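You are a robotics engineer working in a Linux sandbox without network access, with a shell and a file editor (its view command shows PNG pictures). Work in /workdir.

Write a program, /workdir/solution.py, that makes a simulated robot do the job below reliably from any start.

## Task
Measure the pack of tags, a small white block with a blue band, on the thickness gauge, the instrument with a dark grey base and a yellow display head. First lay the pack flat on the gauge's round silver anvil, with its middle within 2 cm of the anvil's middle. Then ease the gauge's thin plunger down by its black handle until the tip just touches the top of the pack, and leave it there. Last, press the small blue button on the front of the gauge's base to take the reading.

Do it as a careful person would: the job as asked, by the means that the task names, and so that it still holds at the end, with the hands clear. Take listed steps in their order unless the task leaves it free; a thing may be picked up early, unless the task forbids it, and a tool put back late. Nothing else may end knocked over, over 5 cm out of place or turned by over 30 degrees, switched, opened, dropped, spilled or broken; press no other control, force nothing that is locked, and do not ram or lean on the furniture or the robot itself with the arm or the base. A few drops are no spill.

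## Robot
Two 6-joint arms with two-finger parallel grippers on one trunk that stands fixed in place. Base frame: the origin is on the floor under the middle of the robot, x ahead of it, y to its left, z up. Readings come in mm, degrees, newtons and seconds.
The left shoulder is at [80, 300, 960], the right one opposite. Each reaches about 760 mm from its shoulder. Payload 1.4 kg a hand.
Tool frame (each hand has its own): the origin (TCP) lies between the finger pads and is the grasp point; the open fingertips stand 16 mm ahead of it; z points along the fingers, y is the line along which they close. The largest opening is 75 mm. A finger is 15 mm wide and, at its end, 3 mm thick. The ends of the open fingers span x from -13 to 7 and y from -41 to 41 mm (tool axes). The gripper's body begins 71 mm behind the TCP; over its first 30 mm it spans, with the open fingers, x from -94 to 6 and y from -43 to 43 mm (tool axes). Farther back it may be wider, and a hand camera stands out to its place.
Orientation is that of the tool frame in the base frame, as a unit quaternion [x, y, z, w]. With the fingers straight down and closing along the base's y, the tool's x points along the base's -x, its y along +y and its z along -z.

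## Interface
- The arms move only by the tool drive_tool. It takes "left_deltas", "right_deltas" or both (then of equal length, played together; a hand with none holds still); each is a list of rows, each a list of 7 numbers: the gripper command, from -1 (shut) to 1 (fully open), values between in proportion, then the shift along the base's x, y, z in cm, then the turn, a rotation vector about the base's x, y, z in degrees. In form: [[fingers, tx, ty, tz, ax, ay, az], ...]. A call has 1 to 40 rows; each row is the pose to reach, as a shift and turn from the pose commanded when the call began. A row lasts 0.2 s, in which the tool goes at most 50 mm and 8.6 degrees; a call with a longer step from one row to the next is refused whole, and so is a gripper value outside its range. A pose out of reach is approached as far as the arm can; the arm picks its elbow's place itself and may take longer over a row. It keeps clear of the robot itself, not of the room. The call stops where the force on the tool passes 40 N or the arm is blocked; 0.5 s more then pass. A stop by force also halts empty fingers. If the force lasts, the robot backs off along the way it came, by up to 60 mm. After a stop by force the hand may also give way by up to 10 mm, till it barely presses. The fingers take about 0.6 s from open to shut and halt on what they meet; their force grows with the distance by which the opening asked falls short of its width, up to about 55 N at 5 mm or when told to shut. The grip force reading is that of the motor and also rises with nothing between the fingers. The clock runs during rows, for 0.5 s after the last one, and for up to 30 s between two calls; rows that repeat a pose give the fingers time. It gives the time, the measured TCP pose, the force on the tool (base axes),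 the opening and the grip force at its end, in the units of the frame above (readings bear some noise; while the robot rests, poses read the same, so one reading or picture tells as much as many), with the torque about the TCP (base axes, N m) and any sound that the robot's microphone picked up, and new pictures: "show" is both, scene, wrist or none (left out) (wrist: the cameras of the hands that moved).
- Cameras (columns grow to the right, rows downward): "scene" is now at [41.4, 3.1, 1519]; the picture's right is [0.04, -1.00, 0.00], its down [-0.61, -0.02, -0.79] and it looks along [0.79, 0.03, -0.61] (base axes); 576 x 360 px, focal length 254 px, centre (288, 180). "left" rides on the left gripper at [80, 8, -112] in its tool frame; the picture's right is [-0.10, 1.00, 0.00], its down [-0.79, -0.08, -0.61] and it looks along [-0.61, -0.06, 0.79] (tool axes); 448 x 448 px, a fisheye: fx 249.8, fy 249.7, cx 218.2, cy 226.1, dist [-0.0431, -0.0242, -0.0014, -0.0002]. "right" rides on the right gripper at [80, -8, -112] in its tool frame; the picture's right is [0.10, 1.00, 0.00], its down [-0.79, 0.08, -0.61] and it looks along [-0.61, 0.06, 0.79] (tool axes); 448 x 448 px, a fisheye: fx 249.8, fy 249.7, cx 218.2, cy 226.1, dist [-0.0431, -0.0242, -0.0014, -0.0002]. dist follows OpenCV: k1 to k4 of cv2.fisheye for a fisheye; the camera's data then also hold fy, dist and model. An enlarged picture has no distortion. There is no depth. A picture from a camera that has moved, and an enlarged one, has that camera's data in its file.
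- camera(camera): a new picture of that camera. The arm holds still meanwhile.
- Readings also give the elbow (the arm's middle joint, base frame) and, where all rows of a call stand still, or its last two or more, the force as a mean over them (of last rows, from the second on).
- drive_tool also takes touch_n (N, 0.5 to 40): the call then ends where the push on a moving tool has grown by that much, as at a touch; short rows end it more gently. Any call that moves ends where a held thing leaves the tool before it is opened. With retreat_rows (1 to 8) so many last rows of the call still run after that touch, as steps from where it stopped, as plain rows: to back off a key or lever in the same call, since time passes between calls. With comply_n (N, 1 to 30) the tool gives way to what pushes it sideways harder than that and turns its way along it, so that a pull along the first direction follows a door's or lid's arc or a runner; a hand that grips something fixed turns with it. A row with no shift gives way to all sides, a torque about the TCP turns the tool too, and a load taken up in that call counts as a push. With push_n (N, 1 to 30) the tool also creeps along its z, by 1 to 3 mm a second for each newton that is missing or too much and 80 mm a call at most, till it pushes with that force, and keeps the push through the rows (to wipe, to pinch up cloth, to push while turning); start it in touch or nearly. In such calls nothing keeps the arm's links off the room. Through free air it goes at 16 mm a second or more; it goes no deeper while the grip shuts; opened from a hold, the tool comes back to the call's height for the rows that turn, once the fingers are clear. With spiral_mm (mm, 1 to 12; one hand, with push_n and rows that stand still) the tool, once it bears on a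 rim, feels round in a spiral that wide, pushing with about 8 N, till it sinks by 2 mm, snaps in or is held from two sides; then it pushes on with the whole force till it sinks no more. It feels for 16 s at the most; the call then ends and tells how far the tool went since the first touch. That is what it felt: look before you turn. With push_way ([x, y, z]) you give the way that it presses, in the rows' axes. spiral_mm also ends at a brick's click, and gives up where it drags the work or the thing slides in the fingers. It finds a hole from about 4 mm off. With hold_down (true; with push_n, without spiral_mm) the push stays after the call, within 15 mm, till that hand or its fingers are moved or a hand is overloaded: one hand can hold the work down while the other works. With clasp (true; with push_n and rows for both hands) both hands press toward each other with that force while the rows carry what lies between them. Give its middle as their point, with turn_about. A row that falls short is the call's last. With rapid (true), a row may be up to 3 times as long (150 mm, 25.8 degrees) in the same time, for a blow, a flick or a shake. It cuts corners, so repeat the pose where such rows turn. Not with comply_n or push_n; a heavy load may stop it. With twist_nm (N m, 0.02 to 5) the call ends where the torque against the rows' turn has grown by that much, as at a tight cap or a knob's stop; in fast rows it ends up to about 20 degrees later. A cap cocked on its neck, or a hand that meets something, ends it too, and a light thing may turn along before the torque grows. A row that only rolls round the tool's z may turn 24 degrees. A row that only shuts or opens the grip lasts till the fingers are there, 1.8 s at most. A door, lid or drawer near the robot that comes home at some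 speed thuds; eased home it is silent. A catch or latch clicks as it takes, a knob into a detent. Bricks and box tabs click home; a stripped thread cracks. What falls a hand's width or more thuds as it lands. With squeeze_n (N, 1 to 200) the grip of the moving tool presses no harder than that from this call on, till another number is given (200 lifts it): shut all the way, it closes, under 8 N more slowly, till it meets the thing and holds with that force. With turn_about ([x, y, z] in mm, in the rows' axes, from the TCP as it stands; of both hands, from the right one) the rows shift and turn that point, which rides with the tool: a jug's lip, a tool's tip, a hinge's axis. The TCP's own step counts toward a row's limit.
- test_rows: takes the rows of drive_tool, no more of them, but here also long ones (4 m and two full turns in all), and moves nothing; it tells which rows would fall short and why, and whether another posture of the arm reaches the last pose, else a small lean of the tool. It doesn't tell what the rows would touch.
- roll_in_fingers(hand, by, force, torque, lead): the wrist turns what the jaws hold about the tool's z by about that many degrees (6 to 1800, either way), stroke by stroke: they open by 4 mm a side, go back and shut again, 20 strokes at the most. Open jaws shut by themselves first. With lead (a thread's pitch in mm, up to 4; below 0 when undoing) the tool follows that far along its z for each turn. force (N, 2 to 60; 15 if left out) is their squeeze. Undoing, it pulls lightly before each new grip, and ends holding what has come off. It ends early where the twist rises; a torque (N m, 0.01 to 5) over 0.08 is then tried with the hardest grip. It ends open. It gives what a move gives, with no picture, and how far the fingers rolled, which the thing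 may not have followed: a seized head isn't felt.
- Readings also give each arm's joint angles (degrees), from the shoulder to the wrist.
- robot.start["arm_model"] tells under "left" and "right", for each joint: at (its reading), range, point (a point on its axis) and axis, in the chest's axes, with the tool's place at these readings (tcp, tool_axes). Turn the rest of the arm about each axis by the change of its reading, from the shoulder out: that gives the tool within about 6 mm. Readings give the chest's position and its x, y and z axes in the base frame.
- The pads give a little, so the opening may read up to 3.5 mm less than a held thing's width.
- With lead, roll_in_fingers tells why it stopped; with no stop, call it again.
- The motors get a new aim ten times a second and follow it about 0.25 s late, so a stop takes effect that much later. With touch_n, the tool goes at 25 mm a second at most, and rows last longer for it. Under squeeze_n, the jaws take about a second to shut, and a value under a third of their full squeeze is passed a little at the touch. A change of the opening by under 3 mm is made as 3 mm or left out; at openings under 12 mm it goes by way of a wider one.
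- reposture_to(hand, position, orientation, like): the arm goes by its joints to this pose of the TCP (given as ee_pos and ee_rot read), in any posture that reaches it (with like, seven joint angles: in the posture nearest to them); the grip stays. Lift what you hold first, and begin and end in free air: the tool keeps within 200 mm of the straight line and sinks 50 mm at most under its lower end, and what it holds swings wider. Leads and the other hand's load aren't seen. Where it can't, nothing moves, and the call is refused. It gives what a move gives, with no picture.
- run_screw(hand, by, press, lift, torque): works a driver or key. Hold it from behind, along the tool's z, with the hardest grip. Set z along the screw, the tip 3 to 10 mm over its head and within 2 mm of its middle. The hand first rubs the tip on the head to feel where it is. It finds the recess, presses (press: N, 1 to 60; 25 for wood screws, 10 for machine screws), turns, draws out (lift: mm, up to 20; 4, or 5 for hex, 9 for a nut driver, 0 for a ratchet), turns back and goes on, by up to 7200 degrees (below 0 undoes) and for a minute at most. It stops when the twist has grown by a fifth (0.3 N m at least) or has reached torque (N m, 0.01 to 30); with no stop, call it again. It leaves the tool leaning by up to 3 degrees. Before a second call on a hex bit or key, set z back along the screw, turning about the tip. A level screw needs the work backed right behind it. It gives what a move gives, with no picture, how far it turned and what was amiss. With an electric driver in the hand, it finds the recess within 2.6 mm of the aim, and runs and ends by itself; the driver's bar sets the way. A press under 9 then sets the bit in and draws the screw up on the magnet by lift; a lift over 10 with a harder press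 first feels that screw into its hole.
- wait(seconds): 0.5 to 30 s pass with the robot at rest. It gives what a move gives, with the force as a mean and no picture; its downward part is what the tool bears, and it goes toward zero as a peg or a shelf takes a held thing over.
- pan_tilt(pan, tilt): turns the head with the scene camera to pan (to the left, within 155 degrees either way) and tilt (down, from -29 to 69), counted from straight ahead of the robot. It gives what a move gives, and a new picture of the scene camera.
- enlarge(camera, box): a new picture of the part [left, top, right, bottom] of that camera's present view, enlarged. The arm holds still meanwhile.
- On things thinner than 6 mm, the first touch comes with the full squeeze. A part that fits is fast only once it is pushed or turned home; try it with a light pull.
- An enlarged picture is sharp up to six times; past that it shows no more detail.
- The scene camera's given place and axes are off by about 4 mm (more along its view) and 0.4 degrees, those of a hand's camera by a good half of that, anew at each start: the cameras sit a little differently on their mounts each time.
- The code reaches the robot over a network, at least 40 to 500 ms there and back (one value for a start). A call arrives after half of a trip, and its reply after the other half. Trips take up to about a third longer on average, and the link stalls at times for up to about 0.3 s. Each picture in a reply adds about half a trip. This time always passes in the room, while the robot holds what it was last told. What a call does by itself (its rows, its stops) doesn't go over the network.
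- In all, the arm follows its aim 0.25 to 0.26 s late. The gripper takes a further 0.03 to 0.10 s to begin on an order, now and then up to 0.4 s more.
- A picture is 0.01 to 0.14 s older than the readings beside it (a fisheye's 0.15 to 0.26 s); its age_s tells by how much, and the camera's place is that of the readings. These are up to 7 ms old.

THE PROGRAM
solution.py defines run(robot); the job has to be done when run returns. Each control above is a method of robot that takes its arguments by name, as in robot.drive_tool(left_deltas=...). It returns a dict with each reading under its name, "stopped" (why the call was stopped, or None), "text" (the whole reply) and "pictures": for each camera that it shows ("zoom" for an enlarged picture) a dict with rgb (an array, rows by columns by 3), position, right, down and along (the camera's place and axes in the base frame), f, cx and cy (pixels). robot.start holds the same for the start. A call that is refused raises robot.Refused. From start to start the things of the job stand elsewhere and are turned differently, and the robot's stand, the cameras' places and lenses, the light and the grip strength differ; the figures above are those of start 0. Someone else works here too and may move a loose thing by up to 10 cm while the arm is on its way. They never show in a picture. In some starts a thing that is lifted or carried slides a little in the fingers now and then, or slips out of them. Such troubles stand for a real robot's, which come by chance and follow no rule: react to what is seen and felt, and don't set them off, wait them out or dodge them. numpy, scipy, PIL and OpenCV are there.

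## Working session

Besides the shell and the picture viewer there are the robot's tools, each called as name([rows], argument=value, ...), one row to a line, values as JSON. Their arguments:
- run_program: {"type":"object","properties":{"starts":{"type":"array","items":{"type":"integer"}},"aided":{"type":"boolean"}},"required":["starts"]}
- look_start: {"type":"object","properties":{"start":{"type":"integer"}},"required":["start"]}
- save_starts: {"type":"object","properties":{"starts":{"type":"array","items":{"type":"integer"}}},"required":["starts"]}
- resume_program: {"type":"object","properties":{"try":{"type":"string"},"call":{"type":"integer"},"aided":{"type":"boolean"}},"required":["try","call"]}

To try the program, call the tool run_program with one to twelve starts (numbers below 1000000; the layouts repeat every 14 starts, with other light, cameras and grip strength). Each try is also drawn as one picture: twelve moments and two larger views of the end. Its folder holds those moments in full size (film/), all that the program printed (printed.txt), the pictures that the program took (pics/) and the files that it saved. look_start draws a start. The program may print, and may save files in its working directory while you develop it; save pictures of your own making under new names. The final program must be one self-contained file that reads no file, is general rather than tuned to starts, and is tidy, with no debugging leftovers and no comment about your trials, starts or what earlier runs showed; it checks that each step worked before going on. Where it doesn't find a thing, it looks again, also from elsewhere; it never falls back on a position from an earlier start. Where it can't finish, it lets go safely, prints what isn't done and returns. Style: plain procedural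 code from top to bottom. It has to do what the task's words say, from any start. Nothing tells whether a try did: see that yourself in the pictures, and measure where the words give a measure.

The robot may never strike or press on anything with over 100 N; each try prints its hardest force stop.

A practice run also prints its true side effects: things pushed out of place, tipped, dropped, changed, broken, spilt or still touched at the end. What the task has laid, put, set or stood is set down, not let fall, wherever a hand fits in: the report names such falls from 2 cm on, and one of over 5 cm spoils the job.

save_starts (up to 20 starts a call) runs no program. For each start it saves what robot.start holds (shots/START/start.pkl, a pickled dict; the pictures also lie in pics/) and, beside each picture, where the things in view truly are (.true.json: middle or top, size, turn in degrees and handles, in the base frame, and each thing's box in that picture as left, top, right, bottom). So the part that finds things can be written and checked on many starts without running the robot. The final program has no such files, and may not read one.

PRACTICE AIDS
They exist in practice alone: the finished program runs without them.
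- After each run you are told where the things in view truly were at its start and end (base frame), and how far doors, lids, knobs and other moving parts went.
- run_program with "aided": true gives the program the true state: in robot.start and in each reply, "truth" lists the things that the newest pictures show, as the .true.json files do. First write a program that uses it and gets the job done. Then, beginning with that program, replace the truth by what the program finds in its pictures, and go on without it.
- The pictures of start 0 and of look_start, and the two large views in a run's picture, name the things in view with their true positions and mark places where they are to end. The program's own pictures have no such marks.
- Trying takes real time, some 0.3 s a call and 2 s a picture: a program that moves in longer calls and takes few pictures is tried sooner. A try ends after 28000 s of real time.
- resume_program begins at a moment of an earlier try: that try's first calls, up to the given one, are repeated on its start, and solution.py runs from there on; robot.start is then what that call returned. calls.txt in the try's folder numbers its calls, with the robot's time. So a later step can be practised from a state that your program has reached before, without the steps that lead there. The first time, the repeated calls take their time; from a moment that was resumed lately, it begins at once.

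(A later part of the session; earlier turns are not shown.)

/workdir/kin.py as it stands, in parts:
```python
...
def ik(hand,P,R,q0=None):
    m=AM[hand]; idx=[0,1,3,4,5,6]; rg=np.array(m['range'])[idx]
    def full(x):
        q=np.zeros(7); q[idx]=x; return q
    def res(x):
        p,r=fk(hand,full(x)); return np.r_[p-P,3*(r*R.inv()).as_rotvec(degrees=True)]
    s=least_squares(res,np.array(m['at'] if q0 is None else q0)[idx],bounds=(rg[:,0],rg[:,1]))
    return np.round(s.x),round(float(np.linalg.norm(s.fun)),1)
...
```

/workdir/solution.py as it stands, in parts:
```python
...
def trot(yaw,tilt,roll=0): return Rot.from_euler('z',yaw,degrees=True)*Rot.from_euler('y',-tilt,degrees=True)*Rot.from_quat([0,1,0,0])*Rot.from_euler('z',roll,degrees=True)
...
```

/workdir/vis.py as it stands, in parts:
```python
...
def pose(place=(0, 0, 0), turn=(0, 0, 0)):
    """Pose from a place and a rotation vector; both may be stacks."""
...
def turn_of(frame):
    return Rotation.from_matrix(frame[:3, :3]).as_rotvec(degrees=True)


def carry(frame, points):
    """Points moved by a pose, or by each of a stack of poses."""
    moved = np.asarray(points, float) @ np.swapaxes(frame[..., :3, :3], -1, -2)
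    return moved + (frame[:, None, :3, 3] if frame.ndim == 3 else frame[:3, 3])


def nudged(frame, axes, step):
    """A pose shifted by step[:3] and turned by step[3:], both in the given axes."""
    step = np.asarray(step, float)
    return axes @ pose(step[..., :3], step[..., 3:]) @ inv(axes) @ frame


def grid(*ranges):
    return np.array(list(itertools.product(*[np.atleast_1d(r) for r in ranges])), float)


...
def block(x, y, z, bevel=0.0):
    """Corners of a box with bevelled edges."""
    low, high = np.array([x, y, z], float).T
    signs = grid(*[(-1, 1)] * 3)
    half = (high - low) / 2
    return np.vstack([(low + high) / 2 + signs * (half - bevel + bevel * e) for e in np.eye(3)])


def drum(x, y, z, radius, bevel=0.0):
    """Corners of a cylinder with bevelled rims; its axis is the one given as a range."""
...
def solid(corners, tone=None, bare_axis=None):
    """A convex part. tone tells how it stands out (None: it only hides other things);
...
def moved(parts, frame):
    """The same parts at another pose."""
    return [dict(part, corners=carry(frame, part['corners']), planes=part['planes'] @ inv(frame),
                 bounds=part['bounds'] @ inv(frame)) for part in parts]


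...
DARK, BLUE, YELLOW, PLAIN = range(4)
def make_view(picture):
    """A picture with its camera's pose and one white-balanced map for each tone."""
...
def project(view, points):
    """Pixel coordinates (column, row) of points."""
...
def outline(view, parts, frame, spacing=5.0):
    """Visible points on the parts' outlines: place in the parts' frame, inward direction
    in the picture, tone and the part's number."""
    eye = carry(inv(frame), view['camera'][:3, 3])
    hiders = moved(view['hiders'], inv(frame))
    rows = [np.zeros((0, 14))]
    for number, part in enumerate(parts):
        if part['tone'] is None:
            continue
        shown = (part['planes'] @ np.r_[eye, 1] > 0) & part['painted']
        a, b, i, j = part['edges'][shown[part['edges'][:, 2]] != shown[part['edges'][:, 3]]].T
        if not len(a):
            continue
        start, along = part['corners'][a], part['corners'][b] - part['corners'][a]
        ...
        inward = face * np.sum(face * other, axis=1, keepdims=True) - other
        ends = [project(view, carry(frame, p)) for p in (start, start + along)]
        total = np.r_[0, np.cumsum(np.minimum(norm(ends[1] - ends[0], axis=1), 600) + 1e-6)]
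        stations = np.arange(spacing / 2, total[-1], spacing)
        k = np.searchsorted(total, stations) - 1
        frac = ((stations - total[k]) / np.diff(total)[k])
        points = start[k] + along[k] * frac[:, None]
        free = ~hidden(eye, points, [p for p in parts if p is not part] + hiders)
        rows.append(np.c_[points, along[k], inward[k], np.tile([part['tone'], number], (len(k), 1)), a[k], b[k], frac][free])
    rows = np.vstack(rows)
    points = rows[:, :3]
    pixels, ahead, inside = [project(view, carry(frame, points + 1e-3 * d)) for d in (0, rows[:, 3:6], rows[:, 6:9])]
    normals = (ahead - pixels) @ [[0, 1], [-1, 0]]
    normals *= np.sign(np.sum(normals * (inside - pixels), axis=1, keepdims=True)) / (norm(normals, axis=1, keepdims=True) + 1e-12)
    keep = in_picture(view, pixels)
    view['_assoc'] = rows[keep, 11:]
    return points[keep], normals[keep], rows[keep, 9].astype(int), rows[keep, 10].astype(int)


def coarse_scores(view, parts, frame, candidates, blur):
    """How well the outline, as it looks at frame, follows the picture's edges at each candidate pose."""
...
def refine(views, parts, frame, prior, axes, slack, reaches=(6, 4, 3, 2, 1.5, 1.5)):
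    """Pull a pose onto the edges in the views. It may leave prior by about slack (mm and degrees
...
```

View /workdir/m.png

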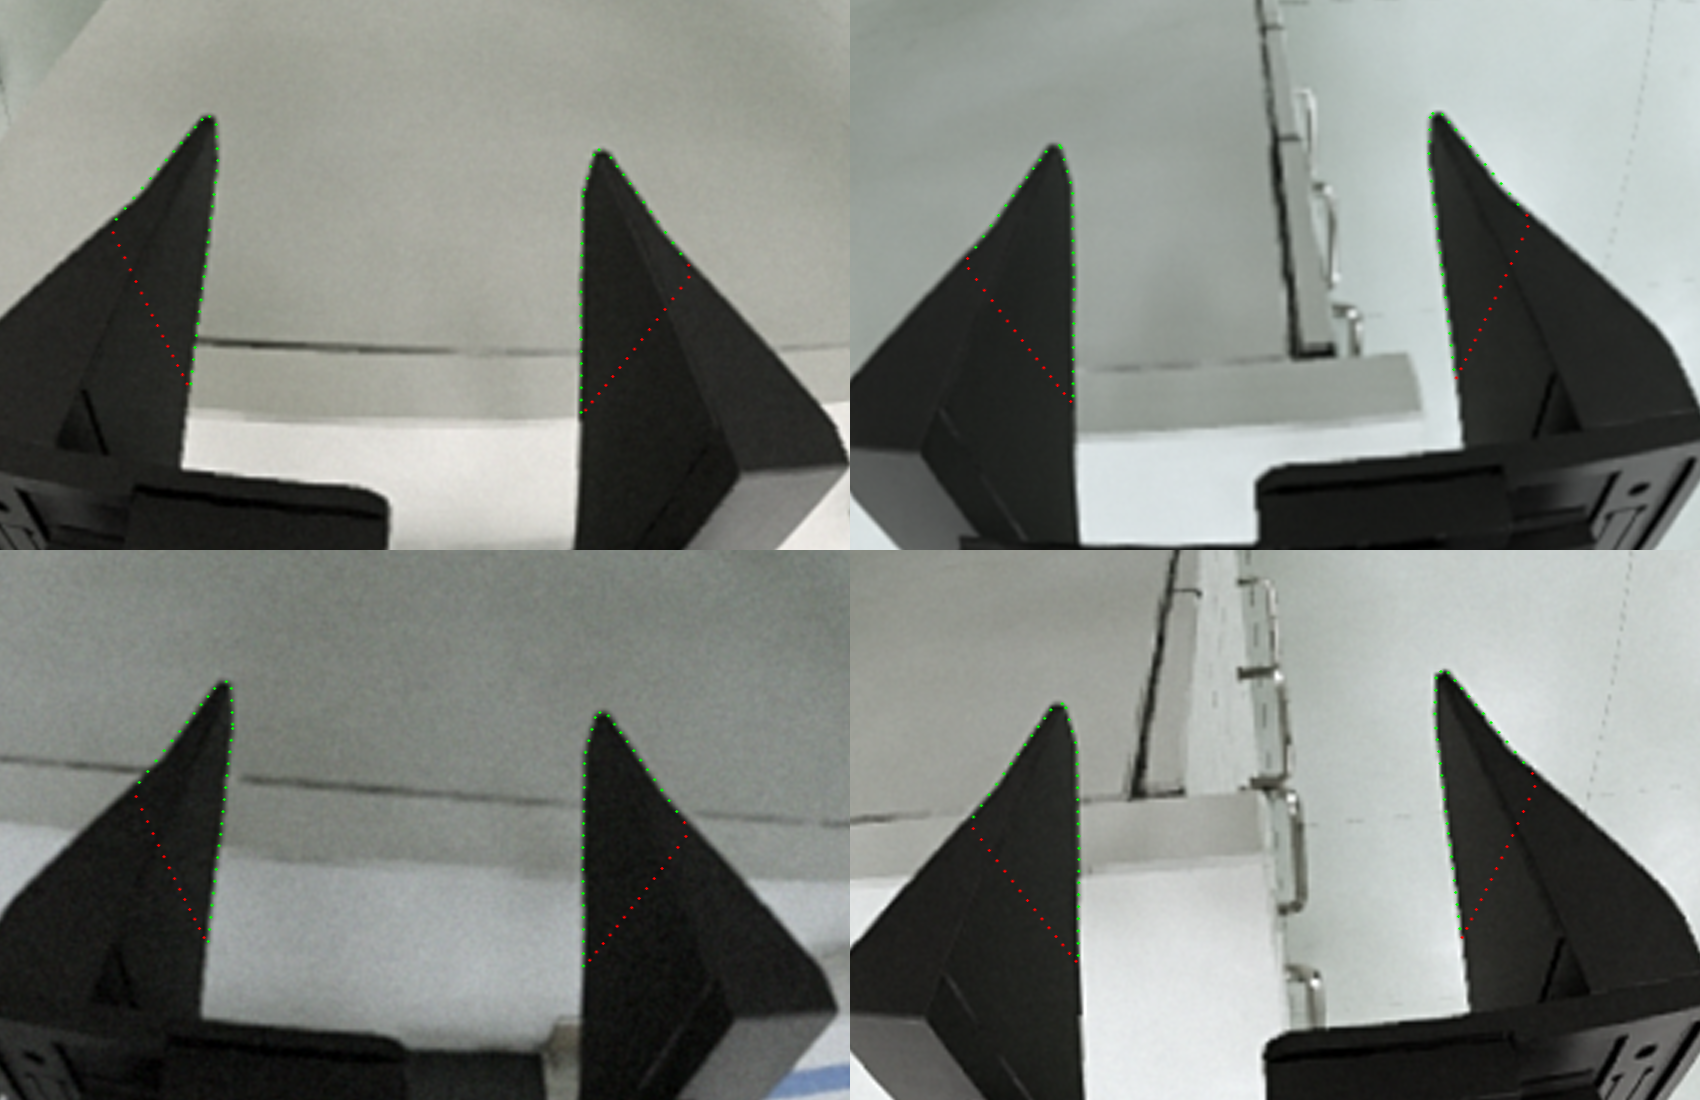

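```bash
cd /workdir; python3 - <<'EOF'
s=open('vis.py').read()
s=s.replace("    view['_assoc'] = rows[keep, 11:]\n","").replace(", a[k], b[k], frac][free]","][free]").replace("np.zeros((0, 14))","np.zeros((0, 11))")
open('vis_ba.py','w').write(open('vis.py').read())
open('vis.py','w').write(s)
EOF
cat > shapes.py <<'EOF'


# ---------------------------------------------------------------- the things

# The gauge's frame has its origin on the anvil's top, y toward the gauge's front and z up.
BENCH_Z, BASE_Z, TIP_Z, HANDLE_TOP_Z = -90.0, -40.0, 50.0, 122.0
BUTTON = np.array([-40.0, 96.0, -59.0])
HEAD = np.array([0.0, -27.0, 205.0])
GAUGE = [solid(block((-80, 80), (-154.5, 84.7), (BENCH_Z - 1, BASE_Z), 3.5), DARK),
         solid(block((-41.7, 41.7), (-40, -14.5), (176, 235), 7), YELLOW),
         solid(block((-18, 18), (-115.5, -19.3), (140, 170), 2.5), DARK),
         solid(block((-40, 40), (-16, -13), (193, 227)), DARK),
         solid(drum(BUTTON[0], (90, BUTTON[1]), BUTTON[2], 7.5, 0.5), BLUE),
         solid(drum(0, 0, (BASE_Z, -2), 26), PLAIN, bare_axis=2),
         solid(drum(0, -105.3, (BASE_Z - 2, 210), 13, 1.5), PLAIN),
         solid(block((-83, -79), (36, 64), (BENCH_Z, -56)), PLAIN),
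         solid(block((-83, -79), (-135, -107), (BENCH_Z, -56)), PLAIN)]
PLUNGER = [solid(block((-12, 12), (-10, 34.4), (110.2, HANDLE_TOP_Z - 0.3), 3), DARK),
           solid(drum(0, -5.3, (TIP_Z, 179), 2.8), PLAIN)]

# The pack's frame has its origin in the pack's middle and x along its length.
PACK_HALF = np.array([43.0, 27.0, 15.0])
PACK = [solid(block((-11.8, 11.8), (-27.2, 27.2), (-15.2, 15.2)), BLUE, bare_axis=0),
        solid(block(*np.c_[-PACK_HALF, PACK_HALF], 2.2), PLAIN)]

# The ends of the open fingers, in the tool's frame.
FINGER_ENDS = [solid([(x, side * (37.5 + y), z) for x, y, z in
                      [(7, -0.3, 14), (-4, -0.3, 14), (7, 1.9, 14), (-4, 1.9, 14),
                       (-19, 0, -2), (-31, 0, -22), (7, 0, -22), (7, 9.6, -22)]], DARK) for side in (-1, 1)]


def hand_shape(opening):
    """A gripper, a little oversize, as it hides other things."""
    finger = [(x, y, z) for x, z, thick in [(8, 16, 4), (-6, 16, 4), (8, -64, 29), (-96, -64, 29), (-96, -45, 15)]
              for y in (-1, thick)]
    return ([solid([(x, side * (opening / 2 + y), z) for x, y, z in finger]) for side in (-1, 1)]
            + [solid(block((-96, 8), (-46, 46), (-100, -64))), solid(drum(-44, 0, (-220, -90), 34))])


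def aimed(point, heading, tilt, touch=(0, 0, 0)):
    """Tool pose with the tool's point touch at point, the fingers leaning by tilt from straight down toward heading."""
    return pose(point, (0, 0, heading)) @ pose(turn=(0, 180 - tilt, 0)) @ pose(-np.asarray(touch, float))
EOF
cat > arm.py <<'EOF'


# ---------------------------------------------------------------- the robot
#
# rig holds the robot, its latest readings and what is known of the scene. Each camera (and with it,
# its hand) is a little off in its own way, so rig['frame'] has a transform for each of them, from
# the base frame as it reads to the gauge's frame. All planning is done in the gauge's frame.

OPEN, SHUT = 1.0, -1.0


class Unfinished(Exception):
    """The job cannot go on."""


def note(rig, reply):
    rig['now'] = reply
    return reply


def tool_as_read(rig, hand):
    return pose(rig['now'][hand + '_ee_pos'], Rotation.from_quat(rig['now'][hand + '_ee_rot']).as_rotvec(degrees=True))


def tool_pose(rig, hand='right'):
    return rig['frame'][hand] @ tool_as_read(rig, hand)


def tool_force(rig):
    return rig['frame']['right'][:3, :3] @ rig['now']['right_wrist_force']


def rows_through(rig, hand, goals, pace):
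    """Rows that lead from the present pose through the goals, by at most pace mm a row."""
    start = previous = tool_as_read(rig, hand)
    rows = []
    for goal in goals:
        goal = inv(rig['frame'][hand]) @ goal
        shift, turn = goal[:3, 3] - previous[:3, 3], turn_of(goal @ inv(previous))
        count = int(np.ceil(max(norm(shift) / pace, norm(turn) / 6, 1)))
        for share in np.arange(1, count + 1) / count:
            facing = pose(turn=share * turn) @ previous @ inv(start)
            rows.append([rig['grip'][hand], *(previous[:3, 3] + share * shift - start[:3, 3]) / 10, *turn_of(facing)])
        previous = goal
    return [[float(v) for v in row] for row in rows]


def drive(rig, *goals, hand='right', pace=25.0, **options):
    """Move a hand through the goals. Returns whether it got through without a stop."""
    rows = rows_through(rig, hand, goals, pace)
    while len(rows) > 39:
        pace *= 1.2
        rows = rows_through(rig, hand, goals, pace)
    reply = note(rig, rig['robot'].drive_tool(**{hand + '_deltas': rows + rows[-1:]}, **options))
    return not reply['stopped']


def set_grip(rig, grip, **options):
    rig['grip']['right'] = grip
    note(rig, rig['robot'].drive_tool(right_deltas=[[grip, 0, 0, 0, 0, 0, 0]] * 5, **options))
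    return rig['now']['right_grip_width']


def miss(rig, goal):
    """How far the right hand is from a pose: the shift (mm) and the angle (degrees) that are left."""
    here = tool_pose(rig)
    return goal[:3, 3] - here[:3, 3], norm(turn_of(goal @ inv(here)))


def settle(rig, goal, within=1.5, tries=6, pace=10.0):
    """Creep up on a pose, against the joints' friction. Returns the distance that is left."""
    for _ in range(tries):
        shift, angle = miss(rig, goal)
        if (norm(shift) < within and angle < within) or not drive(rig, goal, pace=pace):
            break
    return norm(miss(rig, goal)[0])


def view_of(rig, camera, picture):
    """A view whose camera is placed in the gauge's frame, with both hands in the way."""
    view = make_view(picture)
    view['camera'] = rig['frame'][camera] @ view['camera'] @ rig['mount'][camera]
    view['source'] = camera
    for hand in ('left', 'right'):
        view['hiders'] += moved(hand_shape(rig['now'][hand + '_grip_width']), tool_pose(rig, hand))
    return view


def snapshot(rig, camera):
    return view_of(rig, camera, rig['robot'].camera(camera=camera)['pictures'][camera])


def close_up(rig, view, point, radius):
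    """An enlarged view round a point; view is one that the same camera took from where it is now."""
    height, width = view['maps'].shape[1:]
    half = max(view['f'] * radius / norm(point - view['camera'][:3, 3]), height / 12)
    middle = np.clip(project(view, point), half, np.array([width, height]) - half)
    box = np.clip(np.r_[middle - half, middle + half], 0, [width, height] * 2)
    reply = rig['robot'].enlarge(camera=view['source'], box=[int(v) for v in box])
    return view_of(rig, view['source'], reply['pictures']['zoom'])


def best_fit(view, parts, candidates, scores, apart, prior, axes, slack, tries=3):
    """Refine the best few candidates and keep the one whose outline is found most fully."""
    fits = []
    for _ in range(tries):
        start = candidates[np.argmax(scores)]
        scores = np.where(norm(candidates[:, :3, 3] - start[:3, 3], axis=1) < apart, -1, scores)
        fits.append(refine([view], parts, start, start if prior is None else prior, start if axes is None else axes,
                           slack, reaches=(6, 6, 4, 4, 3, 2, 1.5, 1.5)))
    return max(fits, key=lambda fit: fit[1].sum() / (fit[2].sum() + 10))


def calibrate_mount(rig):
    """Find where the right hand's camera really sits from how it sees the open fingers."""
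    view = snapshot(rig, 'right')
    view['hiders'] = []
    tool, camera = tool_pose(rig), view['camera']
    fingers, found, expected = refine([view], FINGER_ENDS, tool, tool, camera, [2, 2, 3, 0.2, 0.2, 0.2],
                                      reaches=(8, 6, 6, 4, 3, 2, 1.5, 1.5))
    if (found < 0.45 * expected).any():
        return False
    rig['mount']['right'] = rig['mount']['right'] @ inv(camera) @ tool @ inv(fingers) @ camera
    return True


def sight_axes(view, point):
    """Axes at the camera with z toward a point."""
    axes = view['camera'].copy()
    swing = Rotation.align_vectors([point - axes[:3, 3]], [axes[:3, 2]])[0]
    axes[:3, :3] = swing.as_matrix() @ axes[:3, :3]
    return axes


def register(rig, view, doubt=3.0, pack=None):
    """Correct a camera's frame, and the view, by where the view shows the gauge. doubt: by how
    many degrees the camera may be off. Returns whether the gauge was seen well enough."""
    axes = sight_axes(view, np.zeros(3))
    blur = max(3, round(view['f'] / 110))
    step = np.degrees(1.5 * blur / view['f'])
    swings = step * np.arange(-np.ceil(doubt / step), np.ceil(doubt / step) + 1)
    candidates = nudged(np.eye(4), axes, grid(0, 0, 0, swings, swings, np.linspace(-0.5, 0.5, 5) * doubt))
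    hands = view['hiders']
    view['hiders'] = hands + ([] if pack is None else moved(PACK[1:], pack))
    scores = coarse_scores(view, GAUGE, np.eye(4), candidates, blur)
    apart = 2.1 * np.radians(step) * norm(axes[:3, 3])
    gauge, found, expected = best_fit(view, GAUGE, candidates, scores, apart, np.eye(4), axes,
                                      np.array([2, 2, 2, 0.5, 0.5, 0.5]) * doubt)
    view['hiders'] = hands
    print('  reg', view['source'], round(found.sum()), round(expected.sum()), np.round(carry(inv(gauge), tool_pose(rig)[:3, 3]) - tool_pose(rig)[:3, 3], 1), np.round(turn_of(gauge), 1))  # DEV
    if found.sum() < max(40, 0.45 * expected.sum()):
        return False
    rig['frame'][view['source']] = inv(gauge) @ rig['frame'][view['source']]
    view['camera'] = inv(gauge) @ view['camera']
    view['hiders'] = moved(hands, inv(gauge))
    return True
EOF
cat > spy.py <<'EOF'


import pickle as _pickle, traceback as _tb
class _Spy:
    def __init__(s, r): s._r = r; s.start = r.start; s.Refused = r.Refused; s.log = [('start', {}, r.start)]; s.truth = {}; s._t(r.start)
    def _t(s, r):
        for t in r.get('truth') or []: s.truth[t['name']] = t
    def __getattr__(s, n):
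        def f(**k):
            r = getattr(s._r, n)(**k); s.log.append((n, k, r)); s._t(r); return r
        return f
_run = run
def run(robot):
    s = _Spy(robot)
    try: _run(s)
    finally: _pickle.dump(s.log, open('log.pkl', 'wb'))
EOF
cat > exp1.py <<'EOF'

np.set_printoptions(precision=1,suppress=True,linewidth=200)
def run(robot):
    a=np.array(robot.truth['thickness gauge anvil']['top'])
    rig=dict(robot=robot,now=robot.start,frame={k:pose(-a) for k in ('scene','left','right')},mount={k:np.eye(4) for k in ('scene','left','right')},grip=dict(left=OPEN,right=OPEN))
    print(calibrate_mount(rig),rig['mount']['right'][:3,3])
    def raw(d,tag='',n=1,**k):
        note(rig,robot.drive_tool(right_deltas=[[rig['grip']['right'],*(np.array(d)/10*(i+1)/n),0,0,0] for i in range(n)]+[[rig['grip']['right'],*(np.array(d)/10),0,0,0]]*2,**k))
        T=tool_pose(rig); print(tag,d,T[:3,3]-ref[:3,3],turn_of(T@inv(ref)),'F',tool_force(rig),rig['now']['stopped'],robot.truth['thickness gauge plunger']['now'] if k else '',robot.truth['thickness gauge read button']['now'] if k else '',[l for l in rig['now']['text'].split('\n') if 'sound' in l or 'heard' in l])
    here=tool_pose(rig); up=here.copy(); up[2,3]=60
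    drive(rig,up,aimed([-200,0,60],0,53))
    L=tool_pose(rig,'left'); L[2,3]=70
    drive(rig,L,aimed([-140,480,70],-71,58,touch=(80,8,-112)),hand='left')
    lv=snapshot(rig,'left'); register(rig,lv,9); z=close_up(rig,lv,np.array([-20,0,70.]),190); register(rig,z,2)
    ref=aimed([-120,0,35],0,53); drive(rig,ref); print(settle(rig,ref))
    register(rig,snapshot(rig,'right'),9)
    ref=tool_pose(rig)
    for d in [(0,0,4)]*4+[(0,0,-4)]*5+[(4,0,0)]*4+[(-4,0,0)]*4+[(0,4,0)]*3+[(0,-4,0)]*4: raw(d)
    register(rig,snapshot(rig,'right'),3)
    tip=(7,0,14)
    drive(rig,aimed([-100,40,140],-20,70,tip)); register(rig,snapshot(rig,'right'),3)
    set_grip(rig,SHUT)
    ref=aimed([0,20,137],-20,70,tip); drive(rig,ref); print(settle(rig,ref)); register(rig,snapshot(rig,'right'),3); print(settle(rig,ref))
    close_up(rig,lv,np.array([-20,0,110.]),130)
    ref=aimed([0,20,122],-20,70,tip)
    for i in range(14):
        raw((0,0,-5),'plunger',show='scene')
        if robot.truth['thickness gauge plunger']['now']>18: break
    close_up(rig,lv,np.array([-20,0,110.]),130); register(rig,snapshot(rig,'right'),3)
    for i in range(3): raw((0,0,12),'up',n=2,show='scene')
    drive(rig,aimed([-90,60,140],-20,65,tip),aimed([-100,130,20],-25,50,tip))
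    register(rig,snapshot(rig,'right'),3)
    tip=(-2,-2.5,13)
    ref=aimed(BUTTON+[0,22,0],-25,50,tip); drive(rig,ref); register(rig,snapshot(rig,'right'),3)
    ref=aimed(BUTTON+[0,8,0],-25,50,tip); print(settle(rig,ref)); register(rig,snapshot(rig,'right'),3)
    ref=aimed(BUTTON,-25,50,tip)
    for i in range(12):
        raw((0,-4,0),'button',show='wrist')
        if robot.truth['thickness gauge read button']['now']>2.9 or tool_force(rig)[1]>25: break
    print(rig['now']['text'])
    v=snapshot(rig,'right'); register(rig,v,3); close_up(rig,v,BUTTON,40); close_up(rig,lv,HEAD,60)
    for i in range(3): raw((0,15,0),'back',n=2,show='wrist')
    close_up(rig,lv,HEAD,60)
EOF
cat vis.py shapes.py arm.py exp1.py spy.py > solution.py; python3 -c "import solution"; python3 - <<'EOF'
from kin import *
for a in ([620,-175],[620,-275],[670,-225],[670,-175]):
    a=np.array(a+[950.]); print(ik('right',a+[-10,24,150],trot(-20,70)),ik('right',a+[-10,24,150],trot(-15,72)),ik('right',a+[-50,125,-52],trot(-25,50)),ik('right',a+[-50,125,-52],trot(-20,52)))
EOF
```

```text
(array([ 25.,  29.,  66.,  23., 132.,  19.]), 0.0) (array([ 24.,  25.,  74.,  14., 127.,  14.]), 0.0) (array([ 35.,  50.,  60.,  39., 131.,  48.]), 0.0) (array([ 35.,  46.,  69.,  29., 130.,  41.]), 0.0)
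(array([ 13.,  20.,  80.,  14., 121.,  13.]), 0.0) (array([ 12.,  17.,  85.,   8., 115.,   9.]), 0.0) (array([ 25.,  36.,  85.,  21., 126.,  37.]), 0.0) (array([ 24.,  34.,  91.,  13., 123.,  31.]), 0.0)
(array([ 17.,  36.,  54.,  24., 125.,  15.]), 0.0) (array([ 17.,  32.,  63.,  15., 120.,  11.]), 0.0) (array([ 27.,  54.,  54.,  36., 127.,  40.]), 0.0) (array([ 27.,  50.,  63.,  26., 125.,  33.]), 0.0)
(array([ 23.,  43.,  42.,  31., 130.,  18.]), 0.0) (array([ 22.,  38.,  54.,  20., 125.,  13.]), 0.0) (array([ 32.,  67.,  27.,  52., 130.,  45.]), 0.0) (array([ 32.,  59.,  46.,  37., 128.,  38.]), 0.0)
```

run_program(starts=[6], aided=true)

```text
start 6: the program ran to its end; ended at 105 s after 83 calls; force stops 0; side effects: gauge read is still touched; picture: runs/006_start6/film.png
truly, at the start (base frame, mm): blank tag pack middle [561.0, 42.0, 875.0], turned -180.0 degrees; thickness gauge anvil top [620.0, -175.0, 950.0], turned 90.0 degrees; thickness gauge plunger middle [620.0, -166.0, 1066.0], slid to 0.1 (shut 0.0, open 50.0); thickness gauge read button middle [580.0, -83.0, 891.0], slid to -0.0 (shut 0.0, open 3.0); tool unit top drawer middle [700.0, 139.0, 728.0], slid to 0.0 (shut 0.0, open 408.0); chip tray middle [770.0, -363.0, 864.0], turned 175.0 degrees; spray bottle middle [771.0, -433.0, 995.0], turned 180.0 degrees; wafer carrier middle [790.0, -173.0, 867.0], turned 170.0 degrees
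truly, at the end (base frame, mm): blank tag pack middle [561.0, 42.0, 875.0], turned -180.0 degrees; thickness gauge anvil top [620.0, -175.0, 950.0], turned 90.0 degrees; thickness gauge plunger middle [620.0, -166.0, 1016.0], slid to 50.0 (shut 0.0, open 50.0); thickness gauge read button middle [580.0, -83.0, 891.0], slid to -0.0 (shut 0.0, open 3.0); wafer carrier middle [790.0, -173.0, 867.0], turned 170.0 degrees; wafer tweezers middle [820.0, -37.0, 864.0], turned 110.0 degrees; tool unit top drawer middle [700.0, 139.0, 728.0], slid to 0.0 (shut 0.0, open 408.0); chip tray middle [770.0, -363.0, 864.0], turned 175.0 degrees; photoresist bottle middle [920.0, -253.0, 926.0], turned 180.0 degrees; lid middle [920.0, -253.0, 986.0], turned 180.0 degrees; oxidised wafer middle [969.0, -11.0, 900.0], turned 137.0 degrees; yellow wafer stand middle [970.0, -10.0, 880.0], turned 90.0 degrees; tool unit third drawer middle [700.0, 142.0, 574.0], slid to 0.0 (shut 0.0, open 408.0); spray bottle middle [771.0, -433.0, 995.0], turned 180.0 degrees
truly, parts that move: thickness gauge plunger slides from 0 (shut) to 50 (open) mm: 0.1 at the start, 0.1 to 50 on the way, 50 at the end; thickness gauge read button slides from 0 (shut) to 3 (open) mm: -0 at the start, -0 to 3 on the way, -0 at the end; tool unit top drawer slides from 0 (shut) to 408 (open) mm: 0 at the start, 0 to 0 on the way, 0 at the end; second spray bottle trigger turns from 0 (shut) to 20 (open) degrees: -0 at the start, -0 to -0 on the way, -0 at the end; tool unit third drawer slides from 0 (shut) to 408 (open) mm: 0 at the start, 0 to 0 on the way, 0 at the end
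  0. ] [0. 0. 0.]
up (0, 0, 12) [-1.2 -1.   2. ] [ 0.1 -0.1 -0.1] F [-1.8 -1.1 -3.1] None 50.0 -0.0 []
up (0, 0, 12) [-1.8 -1.8 20.9] [ 0.4 -0.9 -0.1] F [-3.7 -2.5 -1. ] None 50.0 -0.0 []
up (0, 0, 12) [-3.9 -3.  36.6] [ 0.6 -1.4 -0.1] F [-4.4 -2.3 -3.1] None 50.0 -0.0 []
  reg right 159 201 [-2.1 -2.  -1.9] [-0.3 -0.1  0.6]
  reg right 162 213 [-3.5 -0.1 -1.6] [-0.2 -0.  -0.5]
0.7850057070340198
  reg right 148 216 [ 0.9 -0.4  0.3] [ 0.1 -0.4  0.6]
button (0, -4, 0) [0.2 4.2 3.4] [ 0.1  0.1 -0.3] F [5.  4.4 0.1] None 50.0 -0.0 []
button (0, -4, 0) [0.3 2.9 3. ] [ 0.4 -0.1 -0.2] F [5.2 4.9 0.1] None 50.0 -0.0 []
button (0, -4, 0) [0.3 2.5 3. ] [ 0.9 -0.3  0.2] F [4.8 5.8 0.5] None 50.0 -0.0 []
button (0, -4, 0) [0.4 2.1 3. ] [ 1.3 -0.5  0.4] F [ 5.2  5.4 -1.2] None 50.0 0.0 []
button (0, -4, 0) [0.3 0.9 2.8] [ 1.9 -0.6  0.8] F [5.1 6.3 0.5] None 50.0 0.6 []
button (0, -4, 0) [0.3 0.3 2.8] [ 2.4 -0.7  1.1] F [5.9 7.4 0. ] None 50.0 1.2 []
button (0, -4, 0) [ 0.2 -0.6  2.7] [ 2.7 -0.6  1.5] F [5.  7.6 0.1] None 50.0 1.6 []
button (0, -4, 0) [ 0.2 -1.4  2.7] [ 3.  -0.6  1.9] F [3.6 7.1 0. ] None 50.0 2.1 ['heard: click']
button (0, -4, 0) [ 0.2 -1.9  2.7] [ 3.4 -0.7  2.1] F [ 5.2  7.8 -0.5] None 50.0 2.4 []
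button (0, -4, 0) [ 0.3 -3.   2.8] [ 4.  -0.7  2.5] F [ 5.2  7.4 -0.3] None 50.0 3.0 []
time: 98.1
left_ee_pos: [396.6, 296.5, 1010.7]
left_ee_rot: [0.006, 1.0, -0.004, 0.005]
left_wrist_force: [0.7, -0.7, 0.8]
left_mean force: [-0.33, 0.1, -0.06]
left_wrist_torque: [0.0, -0.03, 0.0]
left_grip_width: 75.0
left_grasp_force: 0.1
left_joint angles: [0.4, 25.0, 0.0, 66.9, 87.5, 89.6, -0.3]
left_elbow: [191.0, 298.9, 1199.1]
right_ee_pos: [575.6, -80.8, 898.8]
right_ee_rot: [0.178, 0.895, -0.065, 0.404]
right_wrist_force: [5.1, 7.5, -0.7]
right_mean force: [6.01, 8.41, -0.84]
right_wrist_torque: [-0.09, 0.0, -0.03]
right_grip_width: 0.0
right_grasp_force: 37.9
right_joint angles: [30.5, 44.1, 0.0, 70.4, 30.1, 125.4, 41.3]
right_elbow: [236.1, -196.8, 1150.0]
right joints allow a turn about the tool's z of: [70.0, -160.0]
chest position: [-0.2, 0.1, 959.9]
chest axes: [[1.0, 0.0, 0.0], [0.0, 1.0, -0.0001], [0.0, 0.0001, 1.0]]
head pan, tilt: [14.0, 37.0]
  reg right 166 227 [-0.2  1.6  0.6] [ 0.   0.1 -0.3]
back (0, 15, 0) [-0.   0.1  4.4] [ 3.9 -0.5  2.1] F [-4.1 -2.   0.1] None 50.0 1.9 []
back (0, 15, 0) [-0.5  4.1  4.6] [ 2.2 -0.1  1.1] F [-4.5 -4.5 -0.3] None 50.0 0.1 []
back (0, 15, 0) [-1.   6.9  4.9] [-0.   0.6 -0.1] F [-6.6 -5.5  0.2] None 50.0 -0.0 []
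```

```bash
cd /workdir; ls; cat runs/006_start6/printed.txt | cut -c1-260 | head -220
```

```text
a.png
all.png
arm.py
b.png
ba.py
dat.py
exp1.py
fba.py
kin.py
lib0.py
m.png
m1.py
model0.py
mont.py
p.pkl
p2.pkl
pics
runs
shapes.py
shots
solution.py
spy.py
start0
t1.py
vdbg.py
vis.py
vis_ba.py
viz.py
True [ 0.5  0.9 -0.8]
  reg left 43 52 [-25.2  -2.4   1.4] [-0.8  0.5  1.7]
  reg left 243 309 [1.4 0.7 1.6] [ 0.8 -0.7  0.4]
1.4352700094407183
  reg right 176 215 [-6.7  2.5  5.3] [-1.6  2.   0. ]
 (0, 0, 4) [2.8 0.9 6.1] [ 0.3 -0.7 -0.1] F [-4.3 -1.2 -0.8] None   []
 (0, 0, 4) [ 4.2  1.1 10.8] [ 0.3 -0.8 -0.1] F [-3.8  0.1 -2. ] None   []
 (0, 0, 4) [ 4.3  0.1 12.7] [ 0.3 -0.6 -0.1] F [-2.4  0.1 -2.1] None   []
 (0, 0, 4) [ 4.6  0.2 16.6] [ 0.3 -0.6 -0.3] F [-2.9 -0.4 -1.2] None   []
 (0, 0, -4) [ 5.2  0.5 17.1] [ 0.4 -0.8 -0.2] F [-0.1  0.5  1.5] None   []
 (0, 0, -4) [ 5.3  0.2 14.7] [ 0.5 -0.9 -0.2] F [-0.5  0.5  2.2] None   []
 (0, 0, -4) [5.7 0.7 9.1] [ 0.4 -0.8 -0.2] F [-0.5  0.5  2.2] None   []
 (0, 0, -4) [5.6 0.6 6.9] [ 0.4 -0.8 -0.2] F [-0.3  0.7  2.2] None   []
 (0, 0, -4) [5.9 0.9 1.6] [ 0.4 -0.7 -0.2] F [0.2 1.3 2.2] None   []
 (4, 0, 0) [ 6.8 -0.1 -2. ] [ 0.2 -0.1 -0.2] F [-1.7  0.1 -0.1] None   []
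 (4, 0, 0) [ 8.9  0.5 -4.4] [ 0.2  0.  -0.1] F [-3.6 -0.5 -1.6] None   []
 (4, 0, 0) [13.7  0.5 -3.7] [ 0.2 -0.  -0.1] F [-3.  -1.6 -0.5] None   []
 (4, 0, 0) [19.   2.  -1.3] [ 0.3 -0.4 -0.1] F [-3.9 -0.7 -1. ] None   []
 (-4, 0, 0) [18.8  2.1 -1.3] [ 0.3 -0.4 -0.1] F [1.4 1.2 0.6] None   []
 (-4, 0, 0) [14.4  1.6 -6.7] [ 0.1  0.4 -0.1] F [3.6 1.6 0.6] None   []
 (-4, 0, 0) [12.1  1.3 -5.2] [0.1 0.1 0.1] F [3.3 2.  0.8] None   []
 (-4, 0, 0) [ 6.9  0.4 -6. ] [0.  0.4 0.2] F [4.5 0.9 0.9] None   []
 (0, 4, 0) [ 6.1  4.  -5.7] [0.  0.3 0.2] F [1.4 0.3 0.1] None   []
 (0, 4, 0) [ 5.3  7.2 -5.4] [0.  0.1 0.2] F [-2.4 -1.5 -1.6] None   []
 (0, 4, 0) [ 3.8 11.7 -5.2] [0.2 0.1 0.1] F [-1.5 -1.2 -1.3] None   []
 (0, -4, 0) [ 4.3  9.8 -5.2] [ 0.2  0.  -0. ] F [ 0.3  1.1 -0.7] None   []
 (0, -4, 0) [ 5.1  7.2 -5.4] [ 0.2  0.  -0.1] F [3.2 2.5 2. ] None   []
 (0, -4, 0) [ 5.7  2.3 -7.4] [ 0.1  0.3 -0.1] F [4.  1.8 0.5] None   []
 (0, -4, 0) [ 5.5 -1.1 -6.9] [ 0.   0.4 -0.2] F [4.  3.4 0.8] None   []
  reg right 164 207 [-0.2  0.1 -0.2] [-0.   0.1  0.1]
  reg right 150 209 [ 4.7  2.2 -2.2] [-0.2  0.1 -0.3]
4.206265093981425
  reg right 142 180 [ 0.   2.2 -2.8] [ 0.3 -0.2  0.1]
1.2365777182554858
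plunger (0, 0, -5) [-0.6 -0.4  8.5] [-0.2  0.4 -0.1] F [4.8 3.6 2.6] None 0.1 -0.0 []
plunger (0, 0, -5) [-0.7 -0.5  3.6] [-0.2  0.4 -0.1] F [ 3.3  2.  -0.4] None 0.1 -0.0 []
plunger (0, 0, -5) [-0.1 -0.4 -0.1] [-0.1  0.3 -0.1] F [4.2 4.  2.4] None 0.1 -0.0 []
plunger (0, 0, -5) [ 0.6  0.2 -1.8] [ 0.1 -0.3 -0.1] F [5.7 3.4 3.1] None 1.2 -0.0 []
plunger (0, 0, -5) [-0.8 -0.1 -8.7] [-0.1  0.2 -0.1] F [4.4 2.1 2. ] None 50.0 -0.0 []
  reg right 159 196 [-0.4 -0.7  0. ] [0. 0. 0.]
up (0, 0, 12) [-1.2 -1.   2. ] [ 0.1 -0.1 -0.1] F [-1.8 -1.1 -3.1] None 50.0 -0.0 []
up (0, 0, 12) [-1.8 -1.8 20.9] [ 0.4 -0.9 -0.1] F [-3.7 -2.5 -1. ] None 50.0 -0.0 []
up (0, 0, 12) [-3.9 -3.  36.6] [ 0.6 -1.4 -0.1] F [-4.4 -2.3 -3.1] None 50.0 -0.0 []
  reg right 159 201 [-2.1 -2.  -1.9] [-0.3 -0.1  0.6]
  reg right 162 213 [-3.5 -0.1 -1.6] [-0.2 -0.  -0.5]
0.7850057070340198
  reg right 148 216 [ 0.9 -0.4  0.3] [ 0.1 -0.4  0.6]
button (0, -4, 0) [0.2 4.2 3.4] [ 0.1  0.1 -0.3] F [5.  4.4 0.1] None 50.0 -0.0 []
button (0, -4, 0) [0.3 2.9 3. ] [ 0.4 -0.1 -0.2] F [5.2 4.9 0.1] None 50.0 -0.0 []
button (0, -4, 0) [0.3 2.5 3. ] [ 0.9 -0.3  0.2] F [4.8 5.8 0.5] None 50.0 -0.0 []
button (0, -4, 0) [0.4 2.1 3. ] [ 1.3 -0.5  0.4] F [ 5.2  5.4 -1.2] None 50.0 0.0 []
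button (0, -4, 0) [0.3 0.9 2.8] [ 1.9 -0.6  0.8] F [5.1 6.3 0.5] None 50.0 0.6 []
button (0, -4, 0) [0.3 0.3 2.8] [ 2.4 -0.7  1.1] F [5.9 7.4 0. ] None 50.0 1.2 []
button (0, -4, 0) [ 0.2 -0.6  2.7] [ 2.7 -0.6  1.5] F [5.  7.6 0.1] None 50.0 1.6 []
button (0, -4, 0) [ 0.2 -1.4  2.7] [ 3.  -0.6  1.9] F [3.6 7.1 0. ] None 50.0 2.1 ['heard: click']
button (0, -4, 0) [ 0.2 -1.9  2.7] [ 3.4 -0.7  2.1] F [ 5.2  7.8 -0.5] None 50.0 2.4 []
button (0, -4, 0) [ 0.3 -3.   2.8] [ 4.  -0.7  2.5] F [ 5.2  7.4 -0.3] None 50.0 3.0 []
time: 98.1
left_ee_pos: [396.6, 296.5, 1010.7]
left_ee_rot: [0.006, 1.0, -0.004, 0.005]
left_wrist_force: [0.7, -0.7, 0.8]
left_mean force: [-0.33, 0.1, -0.06]
left_wrist_torque: [0.0, -0.03, 0.0]
left_grip_width: 75.0
left_grasp_force: 0.1
left_joint angles: [0.4, 25.0, 0.0, 66.9, 87.5, 89.6, -0.3]
left_elbow: [191.0, 298.9, 1199.1]
right_ee_pos: [575.6, -80.8, 898.8]
right_ee_rot: [0.178, 0.895, -0.065, 0.404]
right_wrist_force: [5.1, 7.5, -0.7]
right_mean force: [6.01, 8.41, -0.84]
right_wrist_torque: [-0.09, 0.0, -0.03]
right_grip_width: 0.0
right_grasp_force: 37.9
right_joint angles: [30.5, 44.1, 0.0, 70.4, 30.1, 125.4, 41.3]
right_elbow: [236.1, -196.8, 1150.0]
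right joints allow a turn about the tool's z of: [70.0, -160.0]
chest position: [-0.2, 0.1, 959.9]
chest axes: [[1.0, 0.0, 0.0], [0.0, 1.0, -0.0001], [0.0, 0.0001, 1.0]]
head pan, tilt: [14.0, 37.0]
  reg right 166 227 [-0.2  1.6  0.6] [ 0.   0.1 -0.3]
back (0, 15, 0) [-0.   0.1  4.4] [ 3.9 -0.5  2.1] F [-4.1 -2.   0.1] None 50.0 1.9 []
back (0, 15, 0) [-0.5  4.1  4.6] [ 2.2 -0.1  1.1] F [-4.5 -4.5 -0.3] None 50.0 0.1 []
back (0, 15, 0) [-1.   6.9  4.9] [-0.   0.6 -0.1] F [-6.6 -5.5  0.2] None 50.0 -0.0 []
```

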